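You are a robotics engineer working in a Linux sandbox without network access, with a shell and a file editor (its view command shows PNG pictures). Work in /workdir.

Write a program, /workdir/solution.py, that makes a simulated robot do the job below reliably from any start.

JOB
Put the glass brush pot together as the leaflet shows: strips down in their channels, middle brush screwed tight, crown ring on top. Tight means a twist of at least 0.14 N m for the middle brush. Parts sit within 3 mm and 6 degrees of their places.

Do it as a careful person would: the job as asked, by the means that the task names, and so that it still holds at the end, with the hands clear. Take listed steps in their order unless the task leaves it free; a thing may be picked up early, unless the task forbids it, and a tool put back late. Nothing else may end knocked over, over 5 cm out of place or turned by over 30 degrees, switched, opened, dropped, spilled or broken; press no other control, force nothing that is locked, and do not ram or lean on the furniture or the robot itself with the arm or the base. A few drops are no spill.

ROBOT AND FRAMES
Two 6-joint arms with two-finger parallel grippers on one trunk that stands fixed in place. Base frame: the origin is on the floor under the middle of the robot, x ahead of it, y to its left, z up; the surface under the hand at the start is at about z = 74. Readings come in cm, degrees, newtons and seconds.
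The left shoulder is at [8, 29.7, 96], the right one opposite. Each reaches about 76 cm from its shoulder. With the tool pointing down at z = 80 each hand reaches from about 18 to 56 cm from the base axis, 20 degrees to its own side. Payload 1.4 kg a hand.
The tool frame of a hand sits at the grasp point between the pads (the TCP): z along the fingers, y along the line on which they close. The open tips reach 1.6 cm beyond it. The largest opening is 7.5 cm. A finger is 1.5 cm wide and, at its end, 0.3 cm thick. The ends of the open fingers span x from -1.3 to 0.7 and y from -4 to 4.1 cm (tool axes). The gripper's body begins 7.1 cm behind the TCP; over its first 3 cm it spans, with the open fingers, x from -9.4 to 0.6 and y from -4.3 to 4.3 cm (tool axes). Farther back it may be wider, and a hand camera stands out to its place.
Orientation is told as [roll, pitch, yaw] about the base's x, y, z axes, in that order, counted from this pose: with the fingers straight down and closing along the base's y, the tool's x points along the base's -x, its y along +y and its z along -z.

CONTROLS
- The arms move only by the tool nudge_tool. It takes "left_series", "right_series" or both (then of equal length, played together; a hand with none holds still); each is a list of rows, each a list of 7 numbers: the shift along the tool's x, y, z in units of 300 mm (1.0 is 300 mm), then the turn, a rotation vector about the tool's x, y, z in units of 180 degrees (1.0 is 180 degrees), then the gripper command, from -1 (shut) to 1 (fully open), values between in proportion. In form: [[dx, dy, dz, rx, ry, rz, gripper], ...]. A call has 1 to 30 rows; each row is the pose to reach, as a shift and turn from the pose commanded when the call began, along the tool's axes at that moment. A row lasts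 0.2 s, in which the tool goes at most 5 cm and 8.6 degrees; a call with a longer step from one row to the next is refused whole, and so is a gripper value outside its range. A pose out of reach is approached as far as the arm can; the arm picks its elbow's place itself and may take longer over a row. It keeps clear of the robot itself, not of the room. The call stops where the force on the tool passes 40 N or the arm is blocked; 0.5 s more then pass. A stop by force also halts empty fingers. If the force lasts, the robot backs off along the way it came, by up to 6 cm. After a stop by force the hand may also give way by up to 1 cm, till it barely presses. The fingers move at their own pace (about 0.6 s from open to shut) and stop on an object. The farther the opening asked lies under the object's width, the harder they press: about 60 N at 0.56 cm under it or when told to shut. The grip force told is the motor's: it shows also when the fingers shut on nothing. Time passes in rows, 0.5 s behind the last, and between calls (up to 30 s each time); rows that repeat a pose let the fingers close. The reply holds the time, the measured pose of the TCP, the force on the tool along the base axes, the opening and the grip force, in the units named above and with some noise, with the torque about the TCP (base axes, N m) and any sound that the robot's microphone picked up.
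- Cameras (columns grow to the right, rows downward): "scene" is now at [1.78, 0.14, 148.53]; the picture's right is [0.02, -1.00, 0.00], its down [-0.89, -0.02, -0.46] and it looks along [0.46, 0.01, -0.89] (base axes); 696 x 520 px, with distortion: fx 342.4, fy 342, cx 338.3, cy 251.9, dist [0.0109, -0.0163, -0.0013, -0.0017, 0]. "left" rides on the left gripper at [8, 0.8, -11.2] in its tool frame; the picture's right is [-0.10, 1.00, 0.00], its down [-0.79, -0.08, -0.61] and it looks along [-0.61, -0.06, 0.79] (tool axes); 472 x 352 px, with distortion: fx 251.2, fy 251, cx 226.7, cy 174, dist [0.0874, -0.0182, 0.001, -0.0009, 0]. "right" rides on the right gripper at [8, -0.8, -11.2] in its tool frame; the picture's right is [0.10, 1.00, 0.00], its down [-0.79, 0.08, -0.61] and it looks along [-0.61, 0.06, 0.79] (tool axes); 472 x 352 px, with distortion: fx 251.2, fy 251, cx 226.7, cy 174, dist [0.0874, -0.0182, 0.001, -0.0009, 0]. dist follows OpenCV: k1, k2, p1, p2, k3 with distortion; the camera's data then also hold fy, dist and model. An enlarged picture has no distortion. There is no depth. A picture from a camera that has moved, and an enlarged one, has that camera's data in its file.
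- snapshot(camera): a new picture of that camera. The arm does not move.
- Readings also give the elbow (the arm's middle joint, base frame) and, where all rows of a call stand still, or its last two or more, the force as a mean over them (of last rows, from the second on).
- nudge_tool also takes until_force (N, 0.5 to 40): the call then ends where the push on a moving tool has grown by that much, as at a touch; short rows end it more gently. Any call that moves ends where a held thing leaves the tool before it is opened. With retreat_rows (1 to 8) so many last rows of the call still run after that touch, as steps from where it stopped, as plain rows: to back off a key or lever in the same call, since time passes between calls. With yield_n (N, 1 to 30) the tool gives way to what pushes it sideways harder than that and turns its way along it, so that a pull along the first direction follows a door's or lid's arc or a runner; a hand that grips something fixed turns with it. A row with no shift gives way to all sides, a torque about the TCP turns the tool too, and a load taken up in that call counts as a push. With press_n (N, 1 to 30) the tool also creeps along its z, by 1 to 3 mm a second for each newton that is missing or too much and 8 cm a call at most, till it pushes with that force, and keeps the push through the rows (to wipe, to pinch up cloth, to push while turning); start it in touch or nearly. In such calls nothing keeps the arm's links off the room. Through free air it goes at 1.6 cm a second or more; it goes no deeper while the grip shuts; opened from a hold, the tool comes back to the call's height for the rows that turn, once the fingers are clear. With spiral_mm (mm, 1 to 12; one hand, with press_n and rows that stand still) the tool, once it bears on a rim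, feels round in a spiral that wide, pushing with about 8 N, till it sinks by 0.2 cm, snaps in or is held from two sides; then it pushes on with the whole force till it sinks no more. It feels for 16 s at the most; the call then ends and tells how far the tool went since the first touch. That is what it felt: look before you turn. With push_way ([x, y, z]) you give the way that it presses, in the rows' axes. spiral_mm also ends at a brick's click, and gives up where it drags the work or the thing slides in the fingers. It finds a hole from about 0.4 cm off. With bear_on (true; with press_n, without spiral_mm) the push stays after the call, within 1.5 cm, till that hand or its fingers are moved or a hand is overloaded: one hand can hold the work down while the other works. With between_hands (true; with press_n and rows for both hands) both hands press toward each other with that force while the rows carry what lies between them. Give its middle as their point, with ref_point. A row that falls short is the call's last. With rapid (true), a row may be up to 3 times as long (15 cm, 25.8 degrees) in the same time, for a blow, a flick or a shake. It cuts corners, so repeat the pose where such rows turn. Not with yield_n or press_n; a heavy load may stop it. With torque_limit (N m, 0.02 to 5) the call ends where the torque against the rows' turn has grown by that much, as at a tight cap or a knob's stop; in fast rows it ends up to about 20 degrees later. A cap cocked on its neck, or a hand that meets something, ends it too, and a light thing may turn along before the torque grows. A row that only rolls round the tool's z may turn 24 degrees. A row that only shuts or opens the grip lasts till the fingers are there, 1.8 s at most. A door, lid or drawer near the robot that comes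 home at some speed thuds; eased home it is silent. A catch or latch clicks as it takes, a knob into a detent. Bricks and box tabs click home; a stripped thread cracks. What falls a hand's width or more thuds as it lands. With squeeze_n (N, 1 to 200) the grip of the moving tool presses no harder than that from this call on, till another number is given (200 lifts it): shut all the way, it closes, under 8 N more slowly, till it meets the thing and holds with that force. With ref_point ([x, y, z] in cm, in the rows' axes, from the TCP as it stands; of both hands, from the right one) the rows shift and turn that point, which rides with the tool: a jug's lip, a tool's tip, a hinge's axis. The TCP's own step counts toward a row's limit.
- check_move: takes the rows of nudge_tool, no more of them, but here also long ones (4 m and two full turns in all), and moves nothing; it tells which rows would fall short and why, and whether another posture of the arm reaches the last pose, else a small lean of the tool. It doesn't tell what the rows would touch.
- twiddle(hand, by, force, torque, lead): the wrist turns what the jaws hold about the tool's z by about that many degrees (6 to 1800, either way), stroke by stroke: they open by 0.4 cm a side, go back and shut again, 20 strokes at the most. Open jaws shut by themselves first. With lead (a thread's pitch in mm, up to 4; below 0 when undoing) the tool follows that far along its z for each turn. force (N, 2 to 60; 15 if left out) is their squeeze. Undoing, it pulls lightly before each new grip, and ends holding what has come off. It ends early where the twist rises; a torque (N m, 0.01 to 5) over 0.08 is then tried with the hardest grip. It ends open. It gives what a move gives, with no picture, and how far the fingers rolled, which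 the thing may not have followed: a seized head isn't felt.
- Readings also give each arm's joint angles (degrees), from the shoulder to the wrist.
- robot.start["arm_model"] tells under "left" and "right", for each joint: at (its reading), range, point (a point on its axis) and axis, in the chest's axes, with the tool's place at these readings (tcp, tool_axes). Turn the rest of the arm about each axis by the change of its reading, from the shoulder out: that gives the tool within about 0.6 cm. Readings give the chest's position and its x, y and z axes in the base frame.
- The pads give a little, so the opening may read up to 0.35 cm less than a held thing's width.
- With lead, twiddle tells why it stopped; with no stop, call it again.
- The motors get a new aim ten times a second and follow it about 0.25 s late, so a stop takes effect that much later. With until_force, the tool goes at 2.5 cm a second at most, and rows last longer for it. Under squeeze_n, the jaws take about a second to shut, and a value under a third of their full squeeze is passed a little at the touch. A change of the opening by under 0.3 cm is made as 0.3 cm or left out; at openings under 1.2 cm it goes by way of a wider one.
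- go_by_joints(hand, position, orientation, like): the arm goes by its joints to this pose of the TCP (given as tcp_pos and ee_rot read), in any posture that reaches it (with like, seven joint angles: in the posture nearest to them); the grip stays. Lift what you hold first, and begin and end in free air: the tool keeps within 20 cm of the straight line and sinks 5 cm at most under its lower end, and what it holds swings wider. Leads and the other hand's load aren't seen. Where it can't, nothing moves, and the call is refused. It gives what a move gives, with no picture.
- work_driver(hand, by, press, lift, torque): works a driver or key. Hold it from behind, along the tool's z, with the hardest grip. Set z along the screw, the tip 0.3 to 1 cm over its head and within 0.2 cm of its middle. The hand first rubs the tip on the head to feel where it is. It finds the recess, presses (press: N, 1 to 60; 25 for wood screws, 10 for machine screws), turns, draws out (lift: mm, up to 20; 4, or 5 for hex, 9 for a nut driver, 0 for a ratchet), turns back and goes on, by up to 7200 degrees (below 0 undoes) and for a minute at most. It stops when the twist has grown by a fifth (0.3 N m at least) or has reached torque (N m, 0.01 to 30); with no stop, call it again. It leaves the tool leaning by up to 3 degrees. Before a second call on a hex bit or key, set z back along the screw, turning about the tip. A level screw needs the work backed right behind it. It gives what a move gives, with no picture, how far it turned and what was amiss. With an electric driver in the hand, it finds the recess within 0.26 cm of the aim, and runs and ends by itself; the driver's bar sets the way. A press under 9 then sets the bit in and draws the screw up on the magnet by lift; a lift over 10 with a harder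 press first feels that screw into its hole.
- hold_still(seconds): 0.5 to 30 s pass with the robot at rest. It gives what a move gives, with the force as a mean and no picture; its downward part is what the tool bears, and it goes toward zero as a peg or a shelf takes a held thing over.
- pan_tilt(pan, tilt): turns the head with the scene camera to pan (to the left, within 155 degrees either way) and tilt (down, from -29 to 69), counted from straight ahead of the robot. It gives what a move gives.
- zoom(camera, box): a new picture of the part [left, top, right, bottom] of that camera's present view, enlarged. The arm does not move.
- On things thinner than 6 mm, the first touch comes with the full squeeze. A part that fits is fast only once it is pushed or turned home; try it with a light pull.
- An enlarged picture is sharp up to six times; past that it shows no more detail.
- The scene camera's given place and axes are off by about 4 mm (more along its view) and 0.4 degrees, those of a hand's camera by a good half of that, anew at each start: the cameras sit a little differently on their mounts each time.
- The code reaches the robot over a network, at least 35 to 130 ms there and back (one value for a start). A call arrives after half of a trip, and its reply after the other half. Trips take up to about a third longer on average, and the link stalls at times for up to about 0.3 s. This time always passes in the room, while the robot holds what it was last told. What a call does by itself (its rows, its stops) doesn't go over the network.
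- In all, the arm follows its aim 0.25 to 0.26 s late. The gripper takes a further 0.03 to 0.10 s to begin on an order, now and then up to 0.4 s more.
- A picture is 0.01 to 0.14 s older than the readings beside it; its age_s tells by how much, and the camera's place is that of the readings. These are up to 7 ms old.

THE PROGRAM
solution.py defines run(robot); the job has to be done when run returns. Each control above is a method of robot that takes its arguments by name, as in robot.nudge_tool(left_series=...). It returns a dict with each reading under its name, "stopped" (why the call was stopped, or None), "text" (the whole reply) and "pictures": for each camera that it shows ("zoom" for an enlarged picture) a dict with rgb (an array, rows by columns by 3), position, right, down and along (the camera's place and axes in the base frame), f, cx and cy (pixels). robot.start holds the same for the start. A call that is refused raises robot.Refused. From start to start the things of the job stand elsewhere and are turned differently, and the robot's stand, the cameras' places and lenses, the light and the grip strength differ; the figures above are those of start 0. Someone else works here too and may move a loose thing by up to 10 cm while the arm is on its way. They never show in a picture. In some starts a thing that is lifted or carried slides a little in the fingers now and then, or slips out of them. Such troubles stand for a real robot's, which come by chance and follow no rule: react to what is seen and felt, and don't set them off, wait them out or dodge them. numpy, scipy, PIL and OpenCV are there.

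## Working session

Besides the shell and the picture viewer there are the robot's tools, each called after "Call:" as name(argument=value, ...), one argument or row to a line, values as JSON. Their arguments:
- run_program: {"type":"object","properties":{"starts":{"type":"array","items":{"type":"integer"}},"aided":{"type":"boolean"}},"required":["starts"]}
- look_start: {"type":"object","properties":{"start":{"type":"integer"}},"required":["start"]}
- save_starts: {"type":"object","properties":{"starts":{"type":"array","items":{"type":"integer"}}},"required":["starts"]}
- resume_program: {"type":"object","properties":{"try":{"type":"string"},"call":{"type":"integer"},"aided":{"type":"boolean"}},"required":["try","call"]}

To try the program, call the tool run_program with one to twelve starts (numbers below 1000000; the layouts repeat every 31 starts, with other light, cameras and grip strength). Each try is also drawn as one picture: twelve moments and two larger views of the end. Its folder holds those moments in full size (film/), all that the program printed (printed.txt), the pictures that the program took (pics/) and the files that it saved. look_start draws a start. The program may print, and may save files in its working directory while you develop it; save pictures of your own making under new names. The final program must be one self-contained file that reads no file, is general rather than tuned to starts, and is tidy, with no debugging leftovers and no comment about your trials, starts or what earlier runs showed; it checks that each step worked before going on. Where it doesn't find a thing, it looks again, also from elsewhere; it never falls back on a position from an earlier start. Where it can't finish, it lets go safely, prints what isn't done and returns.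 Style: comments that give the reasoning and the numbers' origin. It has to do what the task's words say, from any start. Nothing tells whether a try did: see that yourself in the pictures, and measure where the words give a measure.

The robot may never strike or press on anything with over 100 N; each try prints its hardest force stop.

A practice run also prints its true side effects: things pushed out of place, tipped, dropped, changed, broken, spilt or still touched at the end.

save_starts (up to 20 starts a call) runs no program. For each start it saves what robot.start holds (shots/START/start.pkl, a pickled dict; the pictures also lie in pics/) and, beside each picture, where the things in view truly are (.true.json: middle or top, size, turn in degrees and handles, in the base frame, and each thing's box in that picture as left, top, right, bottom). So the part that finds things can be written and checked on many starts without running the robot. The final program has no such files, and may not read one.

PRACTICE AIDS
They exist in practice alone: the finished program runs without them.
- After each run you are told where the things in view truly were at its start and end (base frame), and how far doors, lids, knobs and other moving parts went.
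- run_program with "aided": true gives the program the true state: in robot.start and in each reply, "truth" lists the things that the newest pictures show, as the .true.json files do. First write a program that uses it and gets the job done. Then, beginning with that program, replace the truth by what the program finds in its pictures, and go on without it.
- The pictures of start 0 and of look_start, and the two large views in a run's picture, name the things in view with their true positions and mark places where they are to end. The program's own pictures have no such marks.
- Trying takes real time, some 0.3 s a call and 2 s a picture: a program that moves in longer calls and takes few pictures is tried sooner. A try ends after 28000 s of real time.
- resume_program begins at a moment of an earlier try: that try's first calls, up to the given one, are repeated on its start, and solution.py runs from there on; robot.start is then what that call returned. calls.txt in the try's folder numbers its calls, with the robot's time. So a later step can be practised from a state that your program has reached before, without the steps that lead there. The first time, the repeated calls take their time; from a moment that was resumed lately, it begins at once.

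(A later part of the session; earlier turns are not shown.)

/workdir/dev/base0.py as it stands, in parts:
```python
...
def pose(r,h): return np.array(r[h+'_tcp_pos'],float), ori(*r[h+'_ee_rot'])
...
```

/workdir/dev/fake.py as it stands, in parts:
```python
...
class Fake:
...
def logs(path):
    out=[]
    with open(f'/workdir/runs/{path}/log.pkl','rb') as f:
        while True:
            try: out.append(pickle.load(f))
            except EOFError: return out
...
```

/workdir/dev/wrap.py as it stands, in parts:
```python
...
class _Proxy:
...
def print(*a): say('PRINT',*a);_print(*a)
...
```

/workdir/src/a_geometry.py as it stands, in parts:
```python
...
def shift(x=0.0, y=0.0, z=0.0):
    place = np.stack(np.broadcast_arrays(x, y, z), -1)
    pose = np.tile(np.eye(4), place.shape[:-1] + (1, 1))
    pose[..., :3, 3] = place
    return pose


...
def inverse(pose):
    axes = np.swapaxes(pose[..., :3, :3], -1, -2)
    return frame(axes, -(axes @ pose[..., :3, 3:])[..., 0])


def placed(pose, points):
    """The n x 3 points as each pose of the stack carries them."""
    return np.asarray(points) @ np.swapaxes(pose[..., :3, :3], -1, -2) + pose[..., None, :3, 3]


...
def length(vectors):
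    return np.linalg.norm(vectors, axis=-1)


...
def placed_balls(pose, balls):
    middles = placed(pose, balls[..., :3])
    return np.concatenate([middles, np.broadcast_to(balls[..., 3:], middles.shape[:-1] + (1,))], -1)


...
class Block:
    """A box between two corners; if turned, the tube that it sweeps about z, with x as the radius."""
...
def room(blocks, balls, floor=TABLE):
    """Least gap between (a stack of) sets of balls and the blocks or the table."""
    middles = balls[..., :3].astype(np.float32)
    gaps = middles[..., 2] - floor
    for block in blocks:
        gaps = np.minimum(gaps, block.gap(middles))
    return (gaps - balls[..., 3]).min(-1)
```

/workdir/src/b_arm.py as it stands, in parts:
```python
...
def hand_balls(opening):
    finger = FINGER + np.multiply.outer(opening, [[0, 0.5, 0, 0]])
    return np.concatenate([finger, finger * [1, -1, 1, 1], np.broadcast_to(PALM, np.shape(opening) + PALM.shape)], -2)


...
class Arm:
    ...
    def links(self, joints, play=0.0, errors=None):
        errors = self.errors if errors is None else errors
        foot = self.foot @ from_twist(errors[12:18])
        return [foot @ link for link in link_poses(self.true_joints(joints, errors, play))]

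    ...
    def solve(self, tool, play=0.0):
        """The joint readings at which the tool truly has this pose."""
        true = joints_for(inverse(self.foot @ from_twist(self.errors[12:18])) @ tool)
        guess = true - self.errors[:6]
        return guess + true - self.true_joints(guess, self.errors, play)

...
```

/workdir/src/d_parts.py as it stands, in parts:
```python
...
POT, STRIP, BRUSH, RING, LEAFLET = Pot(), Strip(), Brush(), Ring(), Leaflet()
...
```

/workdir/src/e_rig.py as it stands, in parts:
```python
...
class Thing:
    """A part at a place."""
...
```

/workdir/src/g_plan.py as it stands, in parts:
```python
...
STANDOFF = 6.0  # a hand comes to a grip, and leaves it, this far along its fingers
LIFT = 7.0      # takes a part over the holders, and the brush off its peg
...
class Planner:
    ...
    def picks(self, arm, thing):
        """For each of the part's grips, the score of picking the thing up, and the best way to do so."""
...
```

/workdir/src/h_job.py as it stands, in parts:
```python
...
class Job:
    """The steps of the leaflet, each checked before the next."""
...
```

View /workdir/runs/016_start14/film.png

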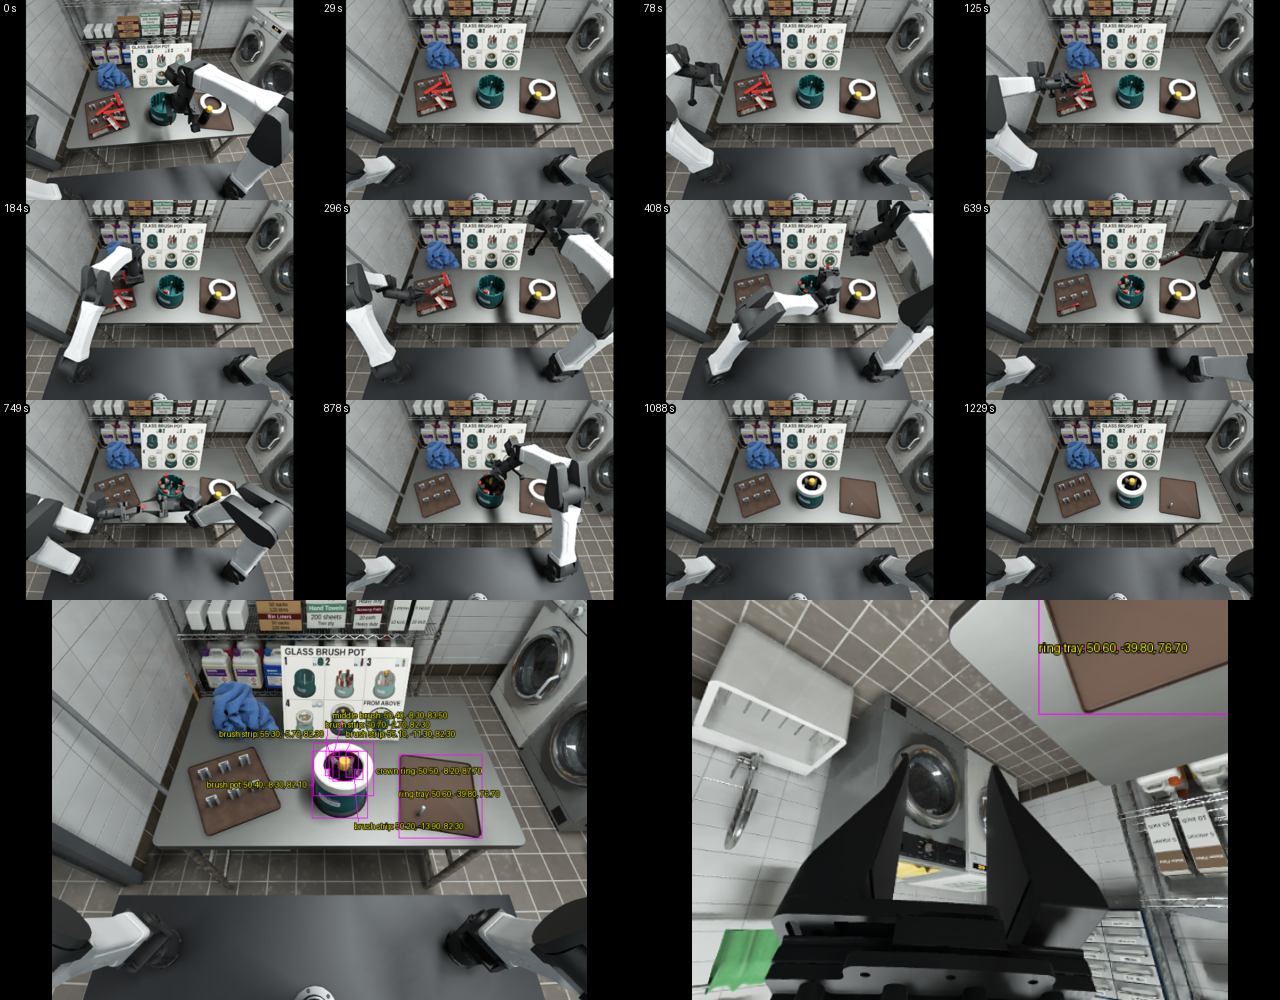

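```bash
cd /workdir && for s in 14; do grep -v "reach \|cal \|recog\|pot now\|stroke" runs/016_start$s/trace.txt | cut -c1-170 | sed -n 10,135p; done
```

```text
[72 t105 r239 c39] located STRIP [48.02 20.23 75.47] z [ 0.18  0.98 -0.  ] x [ 0.98 -0.18 -0.08] share 0.64 like 13.01
[72 t105 r241 c41] TAKE left STRIP [55.57 27.69 75.86] w2.4 z8.9 lean120 open 4.80 q [ -1.  51. -10. -64. -20. -44.]
[80 t120 r267 c41]   gap 2.28
[83 t127 r286 c43] TAKE right STRIP [41.13 16.83 85.34] w1.3 z12.2 lean45 open 3.70 q [  45.   34.   24. -125.    5.  -49.]
[91 t138 r311 c44]   gap 1.20
[94 t143 r324 c44] LINE UP right [44.44 -5.01 75.7 ] q [ 28.  16.   1. -55.  19.  23.]
[101 t154 r357 c48]   held off seat [-0.15 -0.14 13.87] [-0.  -0.3 -0.6] vs truth [ 0.07 -0.03  0.18]
[107 t159 r370 c49]   held off seat [-0.06  0.02 11.83] [-0.1  0.2  0.1] vs truth [ 0.09 -0.07  0.12]
[111 t163 r383 c49]   held off seat [ 0.   -0.01  9.34] [ 0.1  0.  -0.1] vs truth [ 0.   -0.03  0.14]
[114 t170 r394 c49]   released at 0.70
[118 t175 r407 c51] SEATS strip [0, 1, 3, 4, 5] 0.00/0/0.00 0.00/0/0.00 0.97/30/0.21 0.00/0/0.00 0.00/0/0.00 0.00/0/0.00
[121 t180 r416 c52] TAKE left STRIP [52.77 22.05 76.14] w2.4 z12.2 lean90 open 4.80 q [-20.  67. -43. -25.   0. -63.]
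[126 t189 r431 c53]   gap 2.31
[127 t191 r436 c53] LINE UP left [50.43 -1.89 75.7 ] q [ -18.   39.    6. -137.  -74.   -0.]
[134 t202 r476 c56]   held off seat [-0.26  0.1  13.98] [-0.8  0.7 -1.8] vs truth [ 0.01 -0.07  0.16]
[141 t208 r494 c57]   held off seat [ 0.12  0.03 11.82] [-0.1 -0.  -1.1] vs truth [-0.05 -0.06  0.12]
[144 t210 r501 c57]   held off seat [ 0.04  0.08 11.71] [ 0.2 -0.1 -1.2] vs truth [-0.02 -0.07  0.11]
[148 t215 r513 c58]   held off seat [ 0.06  0.02 10.51] [ 0.4 -0.5 -1.1] vs truth [-0.11 -0.14  0.02]
[148 t215 r513 c58] PRINT Setback: the strip missed its place.
[154 t226 r541 c61] SEATS strip [0, 1, 3, 4, 5] 0.00/0/0.00 0.00/0/0.00 0.97/30/0.21 0.00/0/0.00 0.00/0/0.00 0.00/0/0.00
[154 t226 r541 c61] LINE UP left [50.43 -1.89 75.7 ] q [ -18.   38.   11. -141.  -69.   -1.]
[160 t238 r573 c63]   held off seat [-0.14  0.21 13.48] [ 1.1  0.2 -0.3] vs truth [-0.07 -0.13  0.07]
[166 t244 r587 c64]   held off seat [ 0.04  0.05 11.7 ] [-0.   0.1 -0.4] vs truth [-0.01 -0.19  0.09]
[170 t248 r599 c65]   held off seat [ 0.08  0.36 10.7 ] [ 2.8 -0.6  0.4] vs truth [ 0.1  -0.16  0.1 ]
[170 t248 r599 c65] PRINT Setback: the strip missed its place.
[175 t258 r627 c67] SEATS strip [0, 1, 3, 4, 5] 0.00/0/0.00 0.00/0/0.00 0.97/30/0.21 0.00/0/0.00 0.00/0/0.00 0.00/0/0.00
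[176 t264 r641 c67] TAKE right STRIP [36.45 11.04 91.59] w2.4 z3.1 lean120 open 4.80 q [  37.   30.   31. -145.   53.    6.]
[183 t274 r667 c68]   gap 2.31
[187 t283 r688 c69] TAKE left STRIP [48.72 23.12 85.06] w1.3 z12.2 lean60 open 3.70 q [ 20.  41.  13. -51. -46.  95.]
[193 t291 r708 c70]   gap 1.20
[197 t299 r725 c70] LINE UP left [ 44.15 -11.75  75.7 ] q [-43.  25.  -1. -83. -17. -12.]
[204 t312 r761 c74]   held off seat [ 0.09  0.21 13.51] [ 0.6 -0.2  0.2] vs truth [ 0.06 -0.    0.12]
[208 t316 r770 c74]   held off seat [-0.02  0.13 11.77] [ 0.1 -0.2  0. ] vs truth [0.08 0.03 0.18]
[212 t320 r781 c75]   held off seat [-0.05 -0.05  9.15] [-0.2  0.   0.1] vs truth [ 0.04 -0.01  0.15]
[215 t326 r793 c75]   released at 0.70
[220 t334 r808 c77] SEATS strip [0, 1, 4, 5] 0.00/0/0.00 0.00/0/0.00 0.97/30/0.21 0.90/26/0.13 0.00/0/0.00 0.00/0/0.00
[224 t341 r819 c78] TAKE left STRIP [62.88 20.27 76.34] w2.4 z9.1 lean45 open 4.80 q [ -11.   46.   12. -106.    9.   36.]
[231 t350 r834 c78]   gap 2.28
[232 t352 r837 c78] LINE UP left [50.43 -1.89 75.7 ] q [-20.  46. -28. -35. -42. 112.]
[239 t362 r863 c82]   held off seat [ 0.1  -0.32 13.41] [0.  0.7 0.3] vs truth [ 0.02 -0.12  0.1 ]
[244 t367 r874 c83]   held off seat [-0.04 -0.09 11.83] [-0.1  0.  -0.3] vs truth [-0.04 -0.11  0.23]
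[248 t371 r885 c83]   held off seat [ 0.01 -0.37  9.46] [-1.8 -0.3  0.9] vs truth [-0.21 -0.12  0.16]
[251 t377 r894 c83]   released at 4.00
[255 t383 r907 c85] SEATS strip [0, 4, 5] 0.00/0/0.00 0.97/39/0.18 0.97/30/0.21 0.90/27/0.13 0.00/0/0.00 0.00/0/0.00
[258 t388 r916 c86] TAKE left STRIP [44.81 21.43 77.  ] w3.1 z8.9 lean90 open 5.50 q [ -2.  30.  31. -89.  -9.  40.]
[263 t395 r926 c86]   gap 2.91
[264 t397 r930 c86] LINE UP left [ 49.84 -15.38  75.7 ] q [ -58.   48.   -4. -134.   57.   -1.]
[271 t408 r963 c90]   held off seat [ 0.02  0.43 13.14] [3.2 0.2 0.3] vs truth [-0.01 -0.    0.12]
[280 t416 r982 c90]   held off seat [ 0.08  0.04 11.61] [ 0.  -0.3 -0.1] vs truth [0.02 0.09 0.11]
[284 t420 r995 c91]   held off seat [-0.53 -0.51 11.38] [-2.1  3.2  0.6] vs truth [-0.    0.06  0.1 ]
[284 t420 r995 c91] PRINT Setback: the strip missed its place.
[291 t435 r1036 c94] SEATS strip [0, 4, 5] 0.00/0/0.00 0.97/39/0.18 0.94/29/0.22 0.90/27/0.13 0.00/0/0.00 0.00/0/0.00
[292 t442 r1050 c94] TAKE right STRIP [43.81 28.64 86.24] w2.4 z3.1 lean120 open 4.80 q [  50.   62.  -25. -104.    4.  -67.]
[299 t452 r1077 c95]   gap 2.31
[305 t466 r1111 c97] TAKE left STRIP [40.65 24.73 94.17] w1.3 z12.2 lean90 open 3.70 q [  0.  17.  -2. -33.   4.  30.]
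[311 t474 r1130 c98]   gap 1.20
[316 t483 r1151 c98] LINE UP left [56.12 -5.52 75.7 ] q [ -25.   37.    9. -137.  -37.   -1.]
[323 t493 r1183 c101]   held off seat [-0.05 -0.34 13.47] [-0.3 -0.4 -0.8] vs truth [-0.03 -0.01  0.18]
[327 t496 r1192 c101]   held off seat [-0.   -0.13 11.74] [-0.1 -0.2 -0.2] vs truth [-0.   -0.02  0.04]
[331 t500 r1203 c102]   held off seat [-0.04 -0.    9.37] [ 0.4 -0.2  0.4] vs truth [-0.04 -0.07  0.08]
[334 t506 r1212 c102]   released at 4.00
[338 t512 r1227 c104] SEATS strip [4, 5] 0.97/30/0.13 0.97/39/0.18 0.94/29/0.22 0.90/27/0.13 0.00/0/0.00 0.00/0/0.00
[344 t522 r1248 c107] located STRIP [48.18 20.29 75.29] z [0.17 0.99 0.  ] x [ 0.98 -0.17 -0.1 ] share 0.94 like 26.04
[344 t522 r1248 c108] TAKE left STRIP [48.11 20.1  75.4 ] w3.1 z3.1 lean90 open 5.50 q [-23.  57. -19. -32.  -1. -79.]
[351 t532 r1265 c108]   gap 2.91
[354 t546 r1295 c112] TAKE right STRIP [38.58 28.41 85.4 ] w1.3 z12.2 lean30 open 3.70 q [ 50.  54. -26. -78.  46.  67.]
[364 t559 r1326 c112]   gap 1.20
[367 t564 r1337 c113] LINE UP right [ 49.84 -15.38  75.7 ] q [ 22.  29. -24. -31. -14. -21.]
[374 t576 r1374 c116]   held off seat [ 0.5  -0.45 13.64] [-1.3 -0.4  0.6] vs truth [ 0.06 -0.01  0.14]
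[381 t582 r1387 c117]   held off seat [ 0.03  0.04 11.81] [ 0.1 -0.   0.2] vs truth [0.02 0.07 0.11]
[385 t587 r1399 c117]   held off seat [-0.27 -0.71  8.65] [-1.7  0.6  0.1] vs truth [ 0.56 -0.17 -0.17]
[385 t587 r1399 c118] PRINT Setback: the strip missed its place.
[392 t599 r1429 c119] SEATS strip [4, 5] 0.97/30/0.11 0.97/39/0.18 0.94/29/0.22 0.90/27/0.13 0.00/0/0.00 0.00/0/0.00
[392 t599 r1429 c119] LINE UP right [ 49.84 -15.38  75.7 ] q [ 22.  31. -28. -26. -13. -22.]
[399 t611 r1461 c122]   held off seat [-0.17  0.78 13.76] [ 2.4 -0.5 -0.1] vs truth [0.13 0.05 0.17]
[404 t616 r1471 c123]   held off seat [-0.02 -0.07 11.7 ] [-0.3  0.2  0. ] vs truth [0.19 0.05 0.1 ]
[408 t620 r1482 c123]   held off seat [ 0.27 -0.99 11.15] [-3.  -0.9  0.9] vs truth [ 0.49 -0.12 -0.04]
[408 t620 r1482 c123] PRINT Setback: the strip missed its place.
[415 t632 r1513 c126] SEATS strip [4, 5] 0.97/30/0.11 0.97/39/0.18 0.97/30/0.22 0.90/27/0.13 0.00/0/0.00 0.00/0/0.00
[417 t642 r1533 c127] TAKE left STRIP [47.9  12.17 87.6 ] w2.4 z2.9 lean90 open 4.80 q [ -9.  40.  -3. -43. -47. -91.]
[425 t652 r1555 c128]   gap 2.28
[429 t661 r1570 c129] TAKE right STRIP [37.87  7.47 94.26] w2.4 z12.3 lean60 open 4.80 q [  31.   27.   47. -152.   46. -103.]
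[437 t671 r1590 c129]   gap 2.31
[441 t678 r1606 c130] LINE UP right [ 49.84 -15.38  75.7 ] q [ -2.  42. -19. -20.  58. -90.]
[448 t689 r1635 c133]   held off seat [ 0.37 -0.03 13.37] [-1.1 -0.1  0.3] vs truth [0.07 0.02 0.07]
[452 t695 r1651 c136]   held off seat [ 0.36  0.11 13.39] [-0.2 -0.   0.4] vs truth [0.02 0.01 0.19]
[456 t699 r1660 c137]   held off seat [-0.08 -0.03 11.91] [0.1 0.1 0.1] vs truth [-0.01  0.07  0.11]
[460 t704 r1671 c138]   held off seat [-0.06  0.08  9.14] [ 0.2  0.  -0.2] vs truth [-0.01 -0.01  0.14]
[463 t710 r1682 c138]   released at 0.70
[468 t718 r1696 c141] SEATS strip [5] 0.97/30/0.12 0.97/39/0.18 0.97/30/0.21 0.86/25/0.12 0.95/35/0.17 0.00/0/0.00
[470 t722 r1703 c141] TAKE left STRIP [40.04 28.33 75.63] w3.1 z2.9 lean90 open 5.50 q [ -5.  30.  31. -65.   2. -64.]
[475 t734 r1724 c142]   gap 3.18
[477 t740 r1740 c142] TAKE right STRIP [32.42  7.4  91.95] w1.3 z12.2 lean75 open 3.70 q [  36.   17.   51. -156.   58.   29.]
[484 t750 r1771 c143]   gap 1.20
[487 t756 r1789 c144] LINE UP right [ 55.83 -12.27  75.7 ] q [   8.   24.   12. -101.   46.   17.]
[495 t767 r1856 c148]   held off seat [ 0.16 -0.06 13.55] [-0.8  0.1  0.4] vs truth [-0.08 -0.02  0.15]
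[501 t774 r1884 c149]   held off seat [-0.13  0.19 11.74] [ 0.5 -0.2 -0.1] vs truth [0.04 0.02 0.04]
[507 t778 r1910 c149]   held off seat [ 0.1  -0.16 11.89] [-0.1 -0.2  0.2] vs truth [-0.   -0.03  0.09]
[514 t784 r1937 c150]   held off seat [ 0.02  0.03 11.9 ] [0. 0. 0.] vs truth [0.06 0.   0.1 ]
[518 t788 r1964 c151]   held off seat [-0.11 -0.    9.31] [-0.1  0.1 -0.2] vs truth [-0.04 -0.04  0.1 ]
[521 t795 r1987 c151]   released at 1.50
[527 t803 r2020 c154] SEATS strip [] 0.97/30/0.12 0.97/39/0.18 0.97/30/0.22 0.86/25/0.12 0.95/35/0.17 1.00/29/0.08
[530 t807 r2035 c155] SEATS middle brush [0] 0.05/5/0.91
[531 t807 r2042 c158] TAKE right BRUSH [ 42.11 -32.87  82.96] w3.0 z13.9 lean75 open 5.40 q [  18.    9.   63. -134.  -55.  -20.]
[538 t821 r2082 c158]   gap 3.09
[539 t822 r2092 c159] LINE UP right [50.13 -8.64 75.7 ] q [  9.  32. -19. -45.  70.  54.]
[544 t834 r2155 c162]   POT NOT SEEN left
[546 t837 r2171 c163]   POT NOT SEEN left
[548 t837 r2180 c163]   held off seat [-0.05  0.39 16.43] [ 0.6  1.5 -0.2] vs truth [-0.17  0.04  0.33]
[550 t842 r2202 c166]   POT NOT SEEN left
[552 t845 r2216 c167]   POT NOT SEEN left
[554 t845 r2222 c167]   held off seat [-0.09  0.54 16.35] [ 0.6  1.4 -0.3] vs truth [-0.02  0.02  0.25]
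[558 t849 r2237 c168]   held off seat [ 0.11  0.24 14.97] [ 0.2  0.1 -0.2] vs truth [ 0.05 -0.    0.17]
[562 t852 r2250 c168]   held off seat [ 0.01 -0.01 14.91] [-0.3  0.  -0.1] vs truth [ 0.03 -0.03  0.11]
[566 t856 r2268 c169]   held off seat [-0.02 -0.03 12.74] [ 0.3  0.1 -0. ] vs truth [0.04 0.03 0.14]
[569 t863 r2289 c169]   released at 0.00
[573 t869 r2304 c169] SEATS middle brush [] 0.74/73/0.53
[642 t1008 r2831 c171]    ! nudge_tool stopped in row 3 (right hand): the torque grew by the amount asked; the commanded pose is now the measured one 
[648 t1014 r2852 c171] SEATS middle brush [] 0.77/72/0.18
[652 t1017 r2862 c172] SEATS crown ring [0] 0.21/51/0.10
[658 t1025 r2881 c175] located RING [ 53.97 -42.46  76.02] z [ 0.01 -0.    1.  ] x [ 0.54  0.84 -0.  ] share 0.54 like 112.41
[658 t1025 r2882 c176] TAKE right RING [ 53.96 -42.65  76.14] w2.9 z-0.9 lean30 open 5.30 q [ -3.  53. -13. -64. -16. -25.]
[665 t1037 r2906 c176]   gap 2.76
[666 t1039 r2911 c176] LINE UP right [50.13 -8.64 89.  ] q [ 34.  32.  -9. -51.  -0.   4.]
[671 t1049 r2940 c180]   POT NOT SEEN left
[673 t1053 r2953 c181]   POT NOT SEEN left
```

```bash
cd /workdir && cat > dev/t_entry.py <<'EOF'
from dev.lib import *
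import re
class A(Arm):
    def __init__(s,d,name):
        s.name=name;s.side=1 if name=='left' else -1;s.foot=shift(6.,30.*s.side,96.);s.errors=d['errors'];s.mount=d['mount']
for r in sys.argv[1:]:
    L=log(r);print(r)
    for i,e in enumerate(L):
        if e['kind']=='recognise' and e['part']=='STRIP' and 'arms' in e and i+3<len(L) and L[i+1]['kind']==L[i+2]['kind']=='send' and L[i+3]['kind']=='recognise' and len(L[i+1]['path'])>4 and len(L[i+2]['path'])>4 and L[i+1]['held']:
            k=0 if L[i+1]['arm']=='left' else 1;a=A(e['arms'][k],L[i+1]['arm']);pot=e['bench']['pot']
            seats=pot@STRIP.seats;seat=min(seats,key=lambda s:length((s-e['pose'])[:2,3]))
            if length((seat-e['pose'])[:2,3])>.5 or abs((e['pose']-seat)[2,3]-11.85)>.4: continue
            g=inverse(a.links(L[i+1]['q0'])[3])@e['pose']
            f=lambda q:(inverse(seat)@a.links(q)[3]@g)[:3,3]-[0,0,11.4]
            j=i+3
            while L[j+1]['kind']=='recognise' and L[j+1]['n']==L[j]['n']: j+=1
            print(e['n'],a.name[0],'start',f(L[i+1]['q0']),'->',f(L[i+1]['q']),'->',f(L[i+2]['q']),'seen',(inverse(seat)@L[j]['pose'])[:3,3]-[0,0,11.4],'lead',L[i+1]['aim0']-L[i+1]['q0'],'dF',(L[i+2]['force']-L[i-1].get('force',L[i+1]['force'])).round(0))
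EOF
./py dev/t_entry.py 016_start0 016_start1 016_start5 016_start6 016_start7 016_start14 | sed 's/  */ /g'
```

```text
016_start0
88 l start [-0.02 0. 0.27] -> [ 0.08 -0.05 -0.21] -> [ 0.15 0.08 -2.14] seen [ 0.05 -0.04 -2.11] lead [-0.05 -0.19 -0.13 0.33 0.04 0.14] dF [-2. 0. 4.]
119 l start [ 0.08 -0.07 0.39] -> [-0.09 0.03 -0.59] -> [-0.06 -0.01 -2.18] seen [ 0.04 -0.02 -2.26] lead [-0.01 -0.15 0.27 -0.14 -0.15 -0.16] dF [-0. 0. -0.]
156 l start [ 0.01 -0.02 0.28] -> [-0.06 0.11 -0.1 ] -> [ 0.05 -0.01 -2.47] seen [-0.13 -0. -2.51] lead [-0.03 -0.2 -0.71 0.79 -0.31 0.54] dF [-2. 1. -0.]
206 r start [0.05 0.06 0.48] -> [-0.18 0.08 -0.34] -> [-0.04 0.16 -2.34] seen [-0. 0.01 -2.32] lead [-0.16 0.03 0.09 -0.59 -0.05 0.12] dF [-12. -2. 0.]
295 r start [0.01 0.09 0.51] -> [-0.01 0.04 -0.89] -> [ 0.15 0.1 -2.09] seen [-0.03 -0.04 -2.13] lead [ 0.18 0.2 0.37 -0.41 -0.16 -0.25] dF [-3. 0. -0.]
016_start1
90 l start [0.06 0.1 0.47] -> [-0. -0. -0.14] -> [-0.14 0.08 -1.84] seen [ 0.05 -0.03 -1.9 ] lead [ 0.19 -0.67 0.43 0.09 -0.38 -0.18] dF [ 7. -7. 4.]
122 l start [ 0.07 -0.08 0.34] -> [ 0.1 -0.1 -0.27] -> [ 0.07 -0.02 -2.21] seen [ 0.01 -0.04 -2.23] lead [ 0.07 -0.16 -0.01 0.12 0.09 -0.21] dF [ 2. -0. 1.]
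170 l start [-0.01 -0.06 0.51] -> [-0.1 -0.13 -0.72] -> [-0.05 -0.08 -1.98] seen [ 0.07 0.04 -2.05] lead [-0.05 -0.1 0.76 -0.68 -0.09 -0.24] dF [-2. 3. -1.]
220 r start [0.07 0. 0.49] -> [ 0.09 -0.02 -0.67] -> [ 0.02 0.06 -2.21] seen [-0. 0.01 -2.22] lead [ 0.01 0.47 0.17 -0.67 0.21 -0.13] dF [ 0. 1. -0.]
016_start5
87 l start [-0.07 -0.07 0.51] -> [ 0.29 0.06 -0.39] -> [ 0.12 -0.03 -2.19] seen [ 0.03 0.02 -2.2 ] lead [ 0.39 0.21 -0.12 0.15 -0.04 -0.06] dF [-4. 3. -2.]
117 l start [ 0.01 -0.07 0.27] -> [ 0.2 0.04 -0.51] -> [-0.06 0.03 -2.07] seen [-0.14 0.58 -2.16] lead [ 0.1 -0.22 0.35 -1.16 -0.08 0.9 ] dF [-2. 1. 0.]
162 r start [0.02 0.05 0.56] -> [ 0.02 0.09 -0.4 ] -> [-0.07 0.01 -2.25] seen [-0.01 -0.03 -2.26] lead [ 0.03 0.29 -0.15 0.16 -0.21 0.11] dF [-1. -1. 1.]
207 r start [ 0.04 -0.03 0.53] -> [ 0.03 0.08 -0.67] -> [-0.03 0.01 -1.88] seen [-0.04 0.12 -1.83] lead [ 0.09 -0.37 0.69 -0.58 -0.06 -0.64] dF [-7. -1. -3.]
246 l start [-0.04 -0.06 0.4 ] -> [-0.24 0.14 -0.02] -> [-0.69 0.89 -0.08] seen [-0.66 0.95 0.06] lead [ 0.09 -0.4 -0.63 0.65 -0.06 -0.09] dF [-1. 0. 5.]
296 l start [ 0. -0. 0.65] -> [ 0.06 0.04 -0.47] -> [ 0.11 0.05 -2.3 ] seen [-0. 0.01 -2.38] lead [-0.02 0.4 -0.02 -0.07 -0.05 0.12] dF [ 6. -2. 2.]
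016_start6
97 l start [ 0.07 -0.01 0.27] -> [ 0.02 -0.09 -0.54] -> [ 0.11 0.01 -2.25] seen [ 0.09 -0.04 -2.37] lead [ 0.2 -0.11 -0.21 0.44 -0.42 0.17] dF [ 3. -2. 1.]
131 l start [0.02 0.01 0.34] -> [ 0.04 0.01 -0.52] -> [ 0.03 0.08 -2.21] seen [-0.09 0.02 -2.23] lead [ 0.12 0.06 -0.14 0.08 -0.02 0.04] dF [-2. 2. 2.]
179 r start [0.08 0.1 0.22] -> [-0. -0.01 -0.24] -> [-0.05 -0.11 -2. ] seen [-0.11 -0.05 -2.13] lead [ 0.26 -0.92 0.44 -0.51 0.08 0.21] dF [ 1. -0. 3.]
223 r start [-0.01 -0.08 0.4 ] -> [-0.01 0.09 -0.33] -> [ 0.03 0.02 -2.29] seen [ 0.02 0.05 -2.39] lead [-0.01 0.28 -1.05 0.83 0.28 0.02] dF [4. 2. 3.]
295 r start [ 0.02 -0.07 0.44] -> [ 0. -0.02 -0.46] -> [ 0.12 0.09 -2.08] seen [ 0.06 -0.08 -2.14] lead [-0.31 -0.31 0.12 -0. 0.36 -0.19] dF [ 0. -1. 0.]
016_start7
81 l start [ 0. -0.13 0.33] -> [-0.02 -0.03 -0.52] -> [ 0.04 -0.04 -2.22] seen [ 0.04 0.03 -2.25] lead [ 0.25 0.08 0. 0.13 -0.36 0.19] dF [-4. 2. -1.]
129 l start [0. 0.12 0.53] -> [-0. 0.13 -0.1 ] -> [-0.01 -0.01 -2.03] seen [-0.08 -0.03 -2.04] lead [ 0.15 -0.26 -0.06 0.09 -0.07 -0.33] dF [-2. 1. 2.]
168 l start [-0. -0.16 0.34] -> [ 0.15 0.02 -0.6 ] -> [ 0.06 0.04 -2.44] seen [-0.08 0.16 -2.47] lead [ 0.19 -0.39 0.54 -0.33 -0.16 0.03] dF [6. 0. 2.]
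218 r start [0.03 0. 0.51] -> [ 0.01 0.05 -0.14] -> [-0.03 -0. -2.2 ] seen [-0.04 0.07 -2.26] lead [ 0.05 -0.32 -0.08 0.04 -0.27 -0.01] dF [-4. -1. -0.]
259 r start [-0.01 0.17 0.56] -> [ 0.29 -0.45 0.06] -> [ 0.5 -0.35 -1.7 ] seen [ 0.99 1.24 -1.6 ] lead [ 0.04 -0.72 0.84 -0.51 -0.07 0.09] dF [5. 4. 1.]
280 r start [ 0.04 -0.02 0.45] -> [-0.06 0.09 -0.54] -> [-0.05 -0.09 -1.72] seen [ 0.01 -0.06 -1.67] lead [ 0.05 -0.55 0.2 -0.02 0.01 0.12] dF [-2. -2. -1.]
330 r start [-0.07 0.03 0.47] -> [-0.15 -0.05 -0.61] -> [ 0.01 -0.1 -2.07] seen [ 0.05 -0.29 -2.08] lead [-0.14 0.54 -0.01 -0.25 0.53 0.05] dF [6. 0. 1.]
016_start14
107 r start [-0.06 0.02 0.43] -> [-0.06 0.04 -0.43] -> [ 0.03 -0. -2.04] seen [ 0. -0.01 -2.06] lead [ 0.08 -0.22 -0.07 0.07 -0.22 0.17] dF [-2. -2. -0.]
144 l start [0.04 0.08 0.31] -> [ 0.02 0.06 -0.2 ] -> [ 0.05 0.24 -0.92] seen [ 0.06 0.02 -0.89] lead [ 0.09 -0.56 0.21 0.18 0.1 -0.11] dF [-6. 2. 3.]
166 l start [0.04 0.05 0.3 ] -> [ 0.05 0.1 -0.1 ] -> [ 0.09 0.19 -0.8 ] seen [ 0.08 0.36 -0.7 ] lead [ 0.21 -0.29 0.38 -0.79 -0.09 0.37] dF [-4. 1. 5.]
208 l start [-0.02 0.13 0.37] -> [ 0.06 -0.1 -0.23] -> [-0.08 -0.02 -2.2 ] seen [-0.05 -0.05 -2.25] lead [ 0.15 0.42 -0.55 -0.06 -0.34 0.28] dF [ 2. -1. 2.]
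244 l start [-0.04 -0.09 0.43] -> [ 0.01 0.04 -0.29] -> [ 0.05 -0.16 -2.14] seen [ 0.01 -0.37 -1.94] lead [ 0.07 -0.32 0.24 0.19 0.15 0.16] dF [-10. 3. -1.]
280 l start [0.08 0.04 0.21] -> [ 0.04 -0.23 0.28] -> [-0.58 -0.44 -0.2 ] seen [-0.53 -0.51 -0.02] lead [ 0.11 -1.13 0.34 0.39 -0.17 0.5 ] dF [-3. 1. 7.]
327 l start [-0. -0.13 0.34] -> [ 0.09 0.07 -0.47] -> [-0.02 0.03 -1.99] seen [-0.04 -0. -2.03] lead [-0.29 -0.11 0.34 -0.38 0.63 -0.07] dF [ 1. -1. -2.]
381 r start [0.03 0.04 0.41] -> [ 0.07 -0.1 -0.39] -> [-0.01 -0.02 -2.42] seen [-0.27 -0.71 -2.75] lead [ 0.02 0.05 -0.45 0.25 0.1 0.13] dF [7. 3. 3.]
404 r start [-0.02 -0.07 0.3 ] -> [ 0.06 -0.11 -0.1 ] -> [ 0.25 -0.69 -0.16] seen [ 0.27 -0.99 -0.25] lead [-0.24 -0.22 -0.23 0.47 0.52 0.23] dF [-4. -2. 6.]
456 r start [-0.08 -0.03 0.51] -> [-0.01 -0.01 -0.62] -> [ 0.08 0.08 -2.23] seen [-0.06 0.08 -2.26] lead [-0.05 -0.23 0.83 -0.85 -0.07 -0.5 ] dF [ 3. -1. 0.]
514 r start [0.02 0.03 0.5 ] -> [-0. 0.03 -0.37] -> [-0.04 -0.07 -2.11] seen [-0.11 -0. -2.09] lead [ 0.02 -0.11 0.52 -0.53 -0.11 0.01] dF [-1. -1. 1.]
```

```bash
cd /workdir && cat > dev/t_pick.py <<'EOF'
import sys
from dev.fake import *
def job_at(e):
    job=Job(_Proxy(Fake()));b=job.bench;d=e['bench'];th=lambda l:[Thing(globals()[n],p) for n,p in l]
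    b.pot=Thing(POT,d['pot']);b.furniture=th(d['furniture']);b.cloth=[Block(*c) for c in d['cloth']];b.loose=th(d['loose']);b.seated=th(d['seated']);job.rig.head=e['head']
    for a,s in zip(job.rig.arms,e['arms']): a.errors=s['errors'];a.joints=s['joints'];a.aim=s['aim']
    return job
from dev.fake import _Proxy
if __name__=='__main__':
  import builtins;P=builtins.print
  for r in sys.argv[1:]:
    e=[e for e in logs(r) if e['kind']=='choose' and e['part']=='STRIP'][-1];job=job_at(e);b=job.bench
    P(r,'cloth',[(c.low,c.high) for c in b.cloth][:1],'leaflet',b.furniture[0].pose[:3,3],b.furniture[0].pose[:3,0])
    for t in b.loose:
        if t.part is STRIP:
            P('  strip',placed(t.pose,[STRIP.middle])[0],'z',t.pose[:3,2],'x',t.pose[:3,0])
            cl,fu=b.cloth,b.furniture
            for name,c,f in (('all',cl,fu),('nocloth',[],fu),('noleaflet',cl,fu[1:]),('notray',cl,fu[:1]),('none',[],[])):
                b.cloth,b.furniture=c,f
                P('     ',name,[(int(np.isfinite(s).sum()),s.max().round(1)) for s in (job.planner.picks(a,t)[0] for a in job.rig.arms)])
            b.cloth,b.furniture=cl,fu
EOF
./py dev/t_pick.py 016_start0 016_start1 016_start5 016_start6 | sed 's/np.float64//g'; for s in 0 1 5 6; do grep "located STRIP\|PRINT" runs/016_start$s/trace.txt | grep -v "within reach" | cut -c1-150; echo; done
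```

```text
016_start0 cloth [(array([65.83, 20.97, 74.  ]), array([93.56, 44.9 , 76.  ]))] leaflet [ 66.3  -11.    74.23] [ 0.02 -1.    0.  ]
  strip [60.99 27.42 75.59] z [ 0.35  0.93 -0.08] x [ 0.91 -0.36 -0.21]
      all [(0, (-inf)), (0, (-inf))]
      nocloth [(0, (-inf)), (0, (-inf))]
      noleaflet [(0, (-inf)), (0, (-inf))]
      notray [(0, (-inf)), (0, (-inf))]
      none [(0, (-inf)), (0, (-inf))]
016_start1 cloth [(array([69.5 ,  6.66, 74.  ]), array([97.37, 28.7 , 76.  ]))] leaflet [ 70.43 -25.15  74.23] [-0.02 -1.    0.  ]
  strip [52.63 14.22 75.61] z [ 0.27  0.96 -0.01] x [ 0.96 -0.27 -0.1 ]
      all [(0, (-inf)), (0, (-inf))]
      nocloth [(0, (-inf)), (0, (-inf))]
      noleaflet [(0, (-inf)), (0, (-inf))]
      notray [(0, (-inf)), (0, (-inf))]
      none [(0, (-inf)), (0, (-inf))]
  strip [58.17 -1.59 75.87] z [0.46 0.88 0.11] x [-0.88  0.47 -0.03]
      all [(0, (-inf)), (0, (-inf))]
      nocloth [(0, (-inf)), (0, (-inf))]
      noleaflet [(0, (-inf)), (0, (-inf))]
      notray [(0, (-inf)), (0, (-inf))]
      none [(0, (-inf)), (0, (-inf))]
016_start5 cloth [(array([70.43, 15.62, 74.  ]), array([98.23, 38.69, 76.  ]))] leaflet [ 69.16 -11.44  74.23] [ 0.05 -1.    0.  ]
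  strip [62.49 25.12 75.78] z [0.23 0.97 0.  ] x [ 0.96 -0.23  0.13]
      all [(0, (-inf)), (0, (-inf))]
      nocloth [(0, (-inf)), (0, (-inf))]
      noleaflet [(0, (-inf)), (0, (-inf))]
      notray [(2, (5.3)), (0, (-inf))]
      none [(2, (5.3)), (0, (-inf))]
016_start6 cloth [(array([70.75, 21.5 , 74.  ]), array([98.93, 45.35, 76.  ]))] leaflet [ 73.89 -13.03  74.23] [ 0.04 -1.    0.  ]
  strip [65.07 42.48 75.17] z [ 0.09 -1.    0.01] x [-0.99 -0.09 -0.07]
      all [(0, (-inf)), (0, (-inf))]
      nocloth [(0, (-inf)), (0, (-inf))]
      noleaflet [(0, (-inf)), (0, (-inf))]
      notray [(0, (-inf)), (0, (-inf))]
      none [(0, (-inf)), (0, (-inf))]
[57 t70 r150 c22] located STRIP [25.16 14.25 75.47] z [-0.93  0.38  0.  ] x [ 0.03  0.08 -1.  ] share 0.83 like 27.95
[59 t74 r159 c24] located STRIP [60.9  27.26 75.58] z [ 0.35  0.93 -0.08] x [ 0.91 -0.36 -0.21] share 0.94 like 30.77
[62 t80 r171 c26] located STRIP [34.53 29.69 75.46] z [-0.25 -0.97  0.01] x [ 0.96 -0.25 -0.09] share 0.92 like 21.54
[64 t84 r180 c29] located STRIP [30.16 33.59 75.49] z [-0.14  0.99 -0.  ] x [-0.91 -0.13 -0.4 ] share 0.77 like 22.35
[66 t88 r191 c31] located STRIP [51.92 45.49 74.91] z [-0.94 -0.34 -0.  ] x [ 0.34 -0.94 -0.09] share 0.98 like 20.98
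[68 t92 r202 c33] located STRIP [37.29 45.12 75.  ] z [ 0.93  0.37 -0.  ] x [ 0.37 -0.92 -0.1 ] share 0.96 like 19.98
[230 t328 r763 c79] PRINT Setback: the strip slipped out of the right hand.
[240 t341 r792 c85] located STRIP [27.76 13.39 75.4 ] z [-0.31  0.95  0.01] x [ 0.02  0.01 -1.  ] share 0.97 like 28.70
[367 t463 r1263 c172] PRINT Not done: strips down in their channels; middle brush on its post; middle brush tight; crown ring on top.

[58 t78 r168 c24] located STRIP [57.84 27.54 75.67] z [ 0.99 -0.17 -0.  ] x [ 0.15  0.85 -0.5 ] share 0.92 like 28.91
[60 t82 r178 c27] located STRIP [32.47 16.43 75.03] z [0.13 0.99 0.01] x [ 0.99 -0.13 -0.09] share 0.97 like 23.63
[62 t86 r189 c30] located STRIP [43.88 22.65 76.81] z [ 0.97 -0.14  0.2 ] x [ 0.21  0.04 -0.98] share 0.93 like 26.55
[64 t92 r205 c32] located STRIP [52.56 14.53 75.34] z [ 0.27  0.96 -0.01] x [ 0.96 -0.27 -0.1 ] share 0.74 like 19.62
[66 t96 r218 c35] located STRIP [58.13 -1.55 75.92] z [0.46 0.88 0.11] x [-0.88  0.47 -0.03] share 0.83 like 19.38
[68 t100 r229 c37] located STRIP [46.02  0.95 75.55] z [ 1.    0.03 -0.01] x [-0.03  0.95  0.31] share 0.98 like 19.45
[296 t353 r993 c122] PRINT Not done: strips down in their channels; middle brush on its post; middle brush tight; crown ring on top.

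[56 t73 r154 c21] located STRIP [38.19 22.45 75.78] z [0.46 0.89 0.01] x [ 0.02 -0.01 -1.  ] share 0.89 like 31.68
[59 t78 r169 c24] located STRIP [62.4  25.19 75.63] z [0.23 0.97 0.  ] x [ 0.96 -0.23  0.13] share 0.97 like 27.29
[61 t84 r182 c28] located STRIP [42.03 33.29 75.9 ] z [ 0.74  0.67 -0.01] x [-0.06  0.04 -1.  ] share 0.95 like 28.58
[63 t88 r191 c30] located STRIP [52.22 32.05 75.89] z [0.87 0.5  0.  ] x [ 0.02 -0.03 -1.  ] share 0.96 like 31.21
[65 t93 r202 c33] located STRIP [50.   43.91 75.03] z [-0.77  0.64  0.  ] x [-0.64 -0.76 -0.1 ] share 0.88 like 16.98
[67 t97 r211 c36] located STRIP [52.92 23.76 75.25] z [-0.39 -0.92  0.  ] x [-0.92  0.39 -0.08] share 0.96 like 20.39
[250 t366 r809 c83] PRINT Setback: the strip missed its place.
[368 t469 r1209 c143] PRINT Not done: strips down in their channels; middle brush on its post; middle brush tight; crown ring on top.

[58 t83 r177 c25] located STRIP [49.66 44.14 75.38] z [-0.98  0.17 -0.07] x [ 0.18  0.96 -0.21] share 0.92 like 24.47
[60 t87 r186 c27] located STRIP [36.47 44.03 75.55] z [-0.02  0.99 -0.12] x [ 0.99  0.01 -0.1 ] share 0.95 like 27.56
[62 t91 r196 c30] located STRIP [48.06 35.83 75.85] z [-0.04 -1.    0.02] x [ 0.02 -0.02 -1.  ] share 0.76 like 29.63
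[64 t96 r206 c32] located STRIP [51.49 18.25 75.62] z [ 1.   -0.06 -0.01] x [-0.06 -0.99  0.09] share 0.92 like 25.32
[66 t100 r215 c34] located STRIP [65.19 42.51 74.89] z [ 0.09 -1.    0.01] x [-0.99 -0.09 -0.07] share 0.99 like 18.94
[68 t104 r225 c37] located STRIP [33.44  6.5  75.6 ] z [-0.93 -0.35  0.04] x [ 0.05 -0.03  1.  ] share 0.94 like 14.19
[71 t114 r243 c39] PRINT Setback: the strip isn't where it was.
[79 t124 r268 c45] located STRIP [30.99 44.16 74.89] z [0.02 1.   0.01] x [ 1.   -0.02 -0.09] share 0.94 like 22.94
[272 t431 r934 c98] PRINT Setback: the strip isn't where the hand should hold it.
[363 t487 r1225 c149] PRINT Not done: strips down in their channels; middle brush on its post; middle brush tight; crown ring on top.
```

```bash
cd /workdir && cat > /tmp/d1.py <<'EOF'
from dev.t_pick import *
import builtins;P=builtins.print
e=[e for e in logs('016_start1') if e['kind']=='choose' and e['part']=='STRIP'][-1];job=job_at(e);b=job.bench
t=[t for t in b.loose if t.part is STRIP][0];arm=job.rig.left;pl=job.planner
g=STRIP.grips;tools=t.pose@g.poses
P(arm.errors)
way = tools[:, None] @ shift(z=-np.array([0, 1.5, 3.5, STANDOFF]))
ease=pl.ease(arm, np.concatenate([way, shift(z=LIFT) @ tools[:, None]], 1))
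fl=room([], placed_balls(tools, hand_balls(g.widths)))
for k in np.flatnonzero(fl>0):
    P(k,g.widths[k],placed(g.poses[k],[(0,0,.9)])[0],tools[k,:3,2],ease[k],arm.solve(tools[k]).round(),arm.solve(shift(z=LIFT)@tools[k]).round())
EOF
./py /tmp/d1.py | head -40
```

```text
[ 0.51 -0.21  0.26 -3.27 -1.72  2.    0.18  0.07 -0.72  0.    0.    0.   -2.15  0.52  0.08  0.01 -0.01  0.    0.01  0.   -0.01 -0.07]
0 1.3 [ 0.11  0.07 12.18] [ 0.12  0.7  -0.71] -inf [-23.  nan  nan  nan  45.  97.] [-23.  nan  nan  nan  45.  97.]
1 1.3 [ 0.11 -0.18 11.93] [ 0.12  0.7  -0.71] -inf [-23.  nan  nan  nan  44.  97.] [-23.  nan  nan  nan  45.  97.]
2 1.3 [ 0.11  0.05 12.16] [ 0.05  0.5  -0.86] -inf [-18.  77. -60.  -8.  30.  90.] [-18.  nan  nan  nan  30.  90.]
3 1.3 [ 0.11 -0.25 11.99] [ 0.05  0.5  -0.86] -inf [-18.  78. -61.  -7.  30.  90.] [-18.  nan  nan  nan  30.  90.]
4 1.3 [ 0.11  0.03 12.15] [-0.02  0.27 -0.96] -inf [-13.  76. -59.  -9.  16.  85.] [-13.  nan  nan  nan  16.  84.]
5 1.3 [ 0.11 -0.31 12.06] [-0.02  0.27 -0.96] -inf [-13.  76. -60.  -8.  16.  85.] [-13.  nan  nan  nan  16.  85.]
6 1.3 [ 0.11 -0.   12.15] [-0.1   0.02 -1.  ] -inf [ -8.  82. -68.  -4.   2.  80.] [-8. nan nan nan  2. 80.]
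7 1.3 [ 0.11 -0.35 12.15] [-0.1   0.02 -1.  ] -inf [ -8.  82. -71.  -2.   2.  80.] [-8. nan nan nan  2. 80.]
8 1.3 [ 0.11 -0.   12.35] [-0.1   0.02 -1.  ] -inf [-17.  76. -58.  -9.   1. -91.] [-17.  nan  nan  nan   1. -91.]
9 1.3 [ 0.11 -0.35 12.35] [-0.1   0.02 -1.  ] -inf [-17.  76. -59.  -8.   1. -91.] [-17.  nan  nan  nan   1. -91.]
10 1.3 [ 0.11 -0.03 12.15] [-0.16 -0.23 -0.96] -inf [ -3.  nan  nan  nan -13.  75.] [ -3.  nan  nan  nan -13.  74.]
11 1.3 [ 0.11 -0.36 12.24] [-0.16 -0.23 -0.96] -inf [ -3.  nan  nan  nan -13.  74.] [ -3.  nan  nan  nan -12.  74.]
12 1.3 [ 0.11  0.03 12.35] [-0.16 -0.23 -0.96] -inf [-12.  79. -64.  -5. -14. -96.] [-12.  nan  nan  nan -14. -96.]
13 1.3 [ 0.11 -0.31 12.44] [-0.16 -0.23 -0.96] -inf [-12.  79. -66.  -3. -14. -96.] [-12.  nan  nan  nan -14. -97.]
14 1.3 [ 0.11 -0.05 12.16] [-0.22 -0.46 -0.86] -inf [  1.  nan  nan  nan -26.  69.] [  1.  nan  nan  nan -26.  69.]
15 1.3 [ 0.11 -0.35 12.34] [-0.22 -0.46 -0.86] -inf [  1.  nan  nan  nan -26.  69.] [  1.  nan  nan  nan -26.  68.]
16 1.3 [ 0.11  0.05 12.34] [-0.22 -0.46 -0.86] -inf [  -7.   nan   nan   nan  -28. -103.] [  -7.   nan   nan   nan  -28. -103.]
17 1.3 [ 0.11 -0.25 12.51] [-0.22 -0.46 -0.86] -inf [  -7.   nan   nan   nan  -28. -103.] [  -7.   nan   nan   nan  -28. -103.]
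20 1.3 [ 0.11  0.07 12.32] [-0.26 -0.67 -0.7 ] -inf [  -3.   nan   nan   nan  -41. -111.] [  -3.   nan   nan   nan  -41. -111.]
21 1.3 [ 0.11 -0.18 12.57] [-0.26 -0.67 -0.7 ] -inf [  -2.   nan   nan   nan  -41. -111.] [  -2.   nan   nan   nan  -41. -111.]
231 3.1 [1.35 0.07 8.93] [ 0.12  0.7  -0.71] -inf [-26.  nan  nan  nan  44. 101.] [-26.  nan  nan  nan  44. 101.]
232 3.1 [ 1.35 -0.18  8.68] [ 0.12  0.7  -0.71] -inf [-27.  nan  nan  nan  44. 102.] [-26.  nan  nan  nan  44. 101.]
235 3.1 [1.35 0.05 8.91] [ 0.05  0.5  -0.86] -inf [-22.  nan  nan  nan  30.  94.] [-22.  nan  nan  nan  30.  94.]
236 3.1 [ 1.35 -0.25  8.74] [ 0.05  0.5  -0.86] -inf [-22.  nan  nan  nan  30.  94.] [-22.  nan  nan  nan  30.  94.]
237 3.1 [ 1.35 -0.05  9.09] [ 0.05  0.5  -0.86] -inf [-30.  nan  nan  nan  28. -77.] [-30.  nan  nan  nan  28. -77.]
238 3.1 [ 1.35 -0.35  8.91] [ 0.05  0.5  -0.86] -inf [-30.  nan  nan  nan  28. -77.] [-30.  nan  nan  nan  28. -77.]
239 3.1 [1.35 0.03 8.9 ] [-0.02  0.27 -0.96] -inf [-17.  nan  nan  nan  16.  88.] [-17.  nan  nan  nan  16.  88.]
240 3.1 [ 1.35 -0.31  8.81] [-0.02  0.27 -0.96] -inf [-17.  nan  nan  nan  16.  88.] [-17.  nan  nan  nan  16.  88.]
241 3.1 [ 1.35 -0.03  9.1 ] [-0.02  0.27 -0.96] -inf [-26.  nan  nan  nan  14. -83.] [-25.  nan  nan  nan  14. -83.]
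242 3.1 [ 1.35 -0.36  9.01] [-0.02  0.27 -0.96] -inf [-26.  nan  nan  nan  14. -83.] [-26.  nan  nan  nan  14. -83.]
243 3.1 [ 1.35 -0.    8.9 ] [-0.1   0.02 -1.  ] -inf [-12.  nan  nan  nan   1.  83.] [-12.  nan  nan  nan   1.  83.]
244 3.1 [ 1.35 -0.35  8.9 ] [-0.1   0.02 -1.  ] -inf [-12.  nan  nan  nan   1.  83.] [-12.  nan  nan  nan   1.  83.]
245 3.1 [ 1.35 -0.    9.1 ] [-0.1   0.02 -1.  ] -inf [-21.  nan  nan  nan   0. -88.] [-21.  nan  nan  nan   0. -88.]
246 3.1 [ 1.35 -0.35  9.1 ] [-0.1   0.02 -1.  ] -inf [-21.  nan  nan  nan   0. -88.] [-21.  nan  nan  nan   0. -88.]
247 3.1 [1.35 0.03 9.1 ] [-0.16 -0.23 -0.96] -inf [-16.  nan  nan  nan -14. -93.] [-16.  nan  nan  nan -14. -93.]
248 3.1 [ 1.35 -0.31  9.19] [-0.16 -0.23 -0.96] -inf [-16.  nan  nan  nan -14. -93.] [-16.  nan  nan  nan -14. -93.]
249 3.1 [1.35 0.05 9.09] [-0.22 -0.46 -0.86] -inf [-11.  nan  nan  nan -29. -98.] [-11.  nan  nan  nan -29. -99.]
250 3.1 [ 1.35 -0.25  9.26] [-0.22 -0.46 -0.86] -inf [-11.  nan  nan  nan -29. -99.] [-11.  nan  nan  nan -29. -99.]
251 3.1 [1.35 0.07 9.07] [-0.26 -0.67 -0.7 ] -inf [  -6.   nan   nan   nan  -42. -106.] [  -6.   nan   nan   nan  -42. -106.]Exception ignored on flushing sys.stdout:
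BrokenPipeError: [Errno 32] Broken pipe
```

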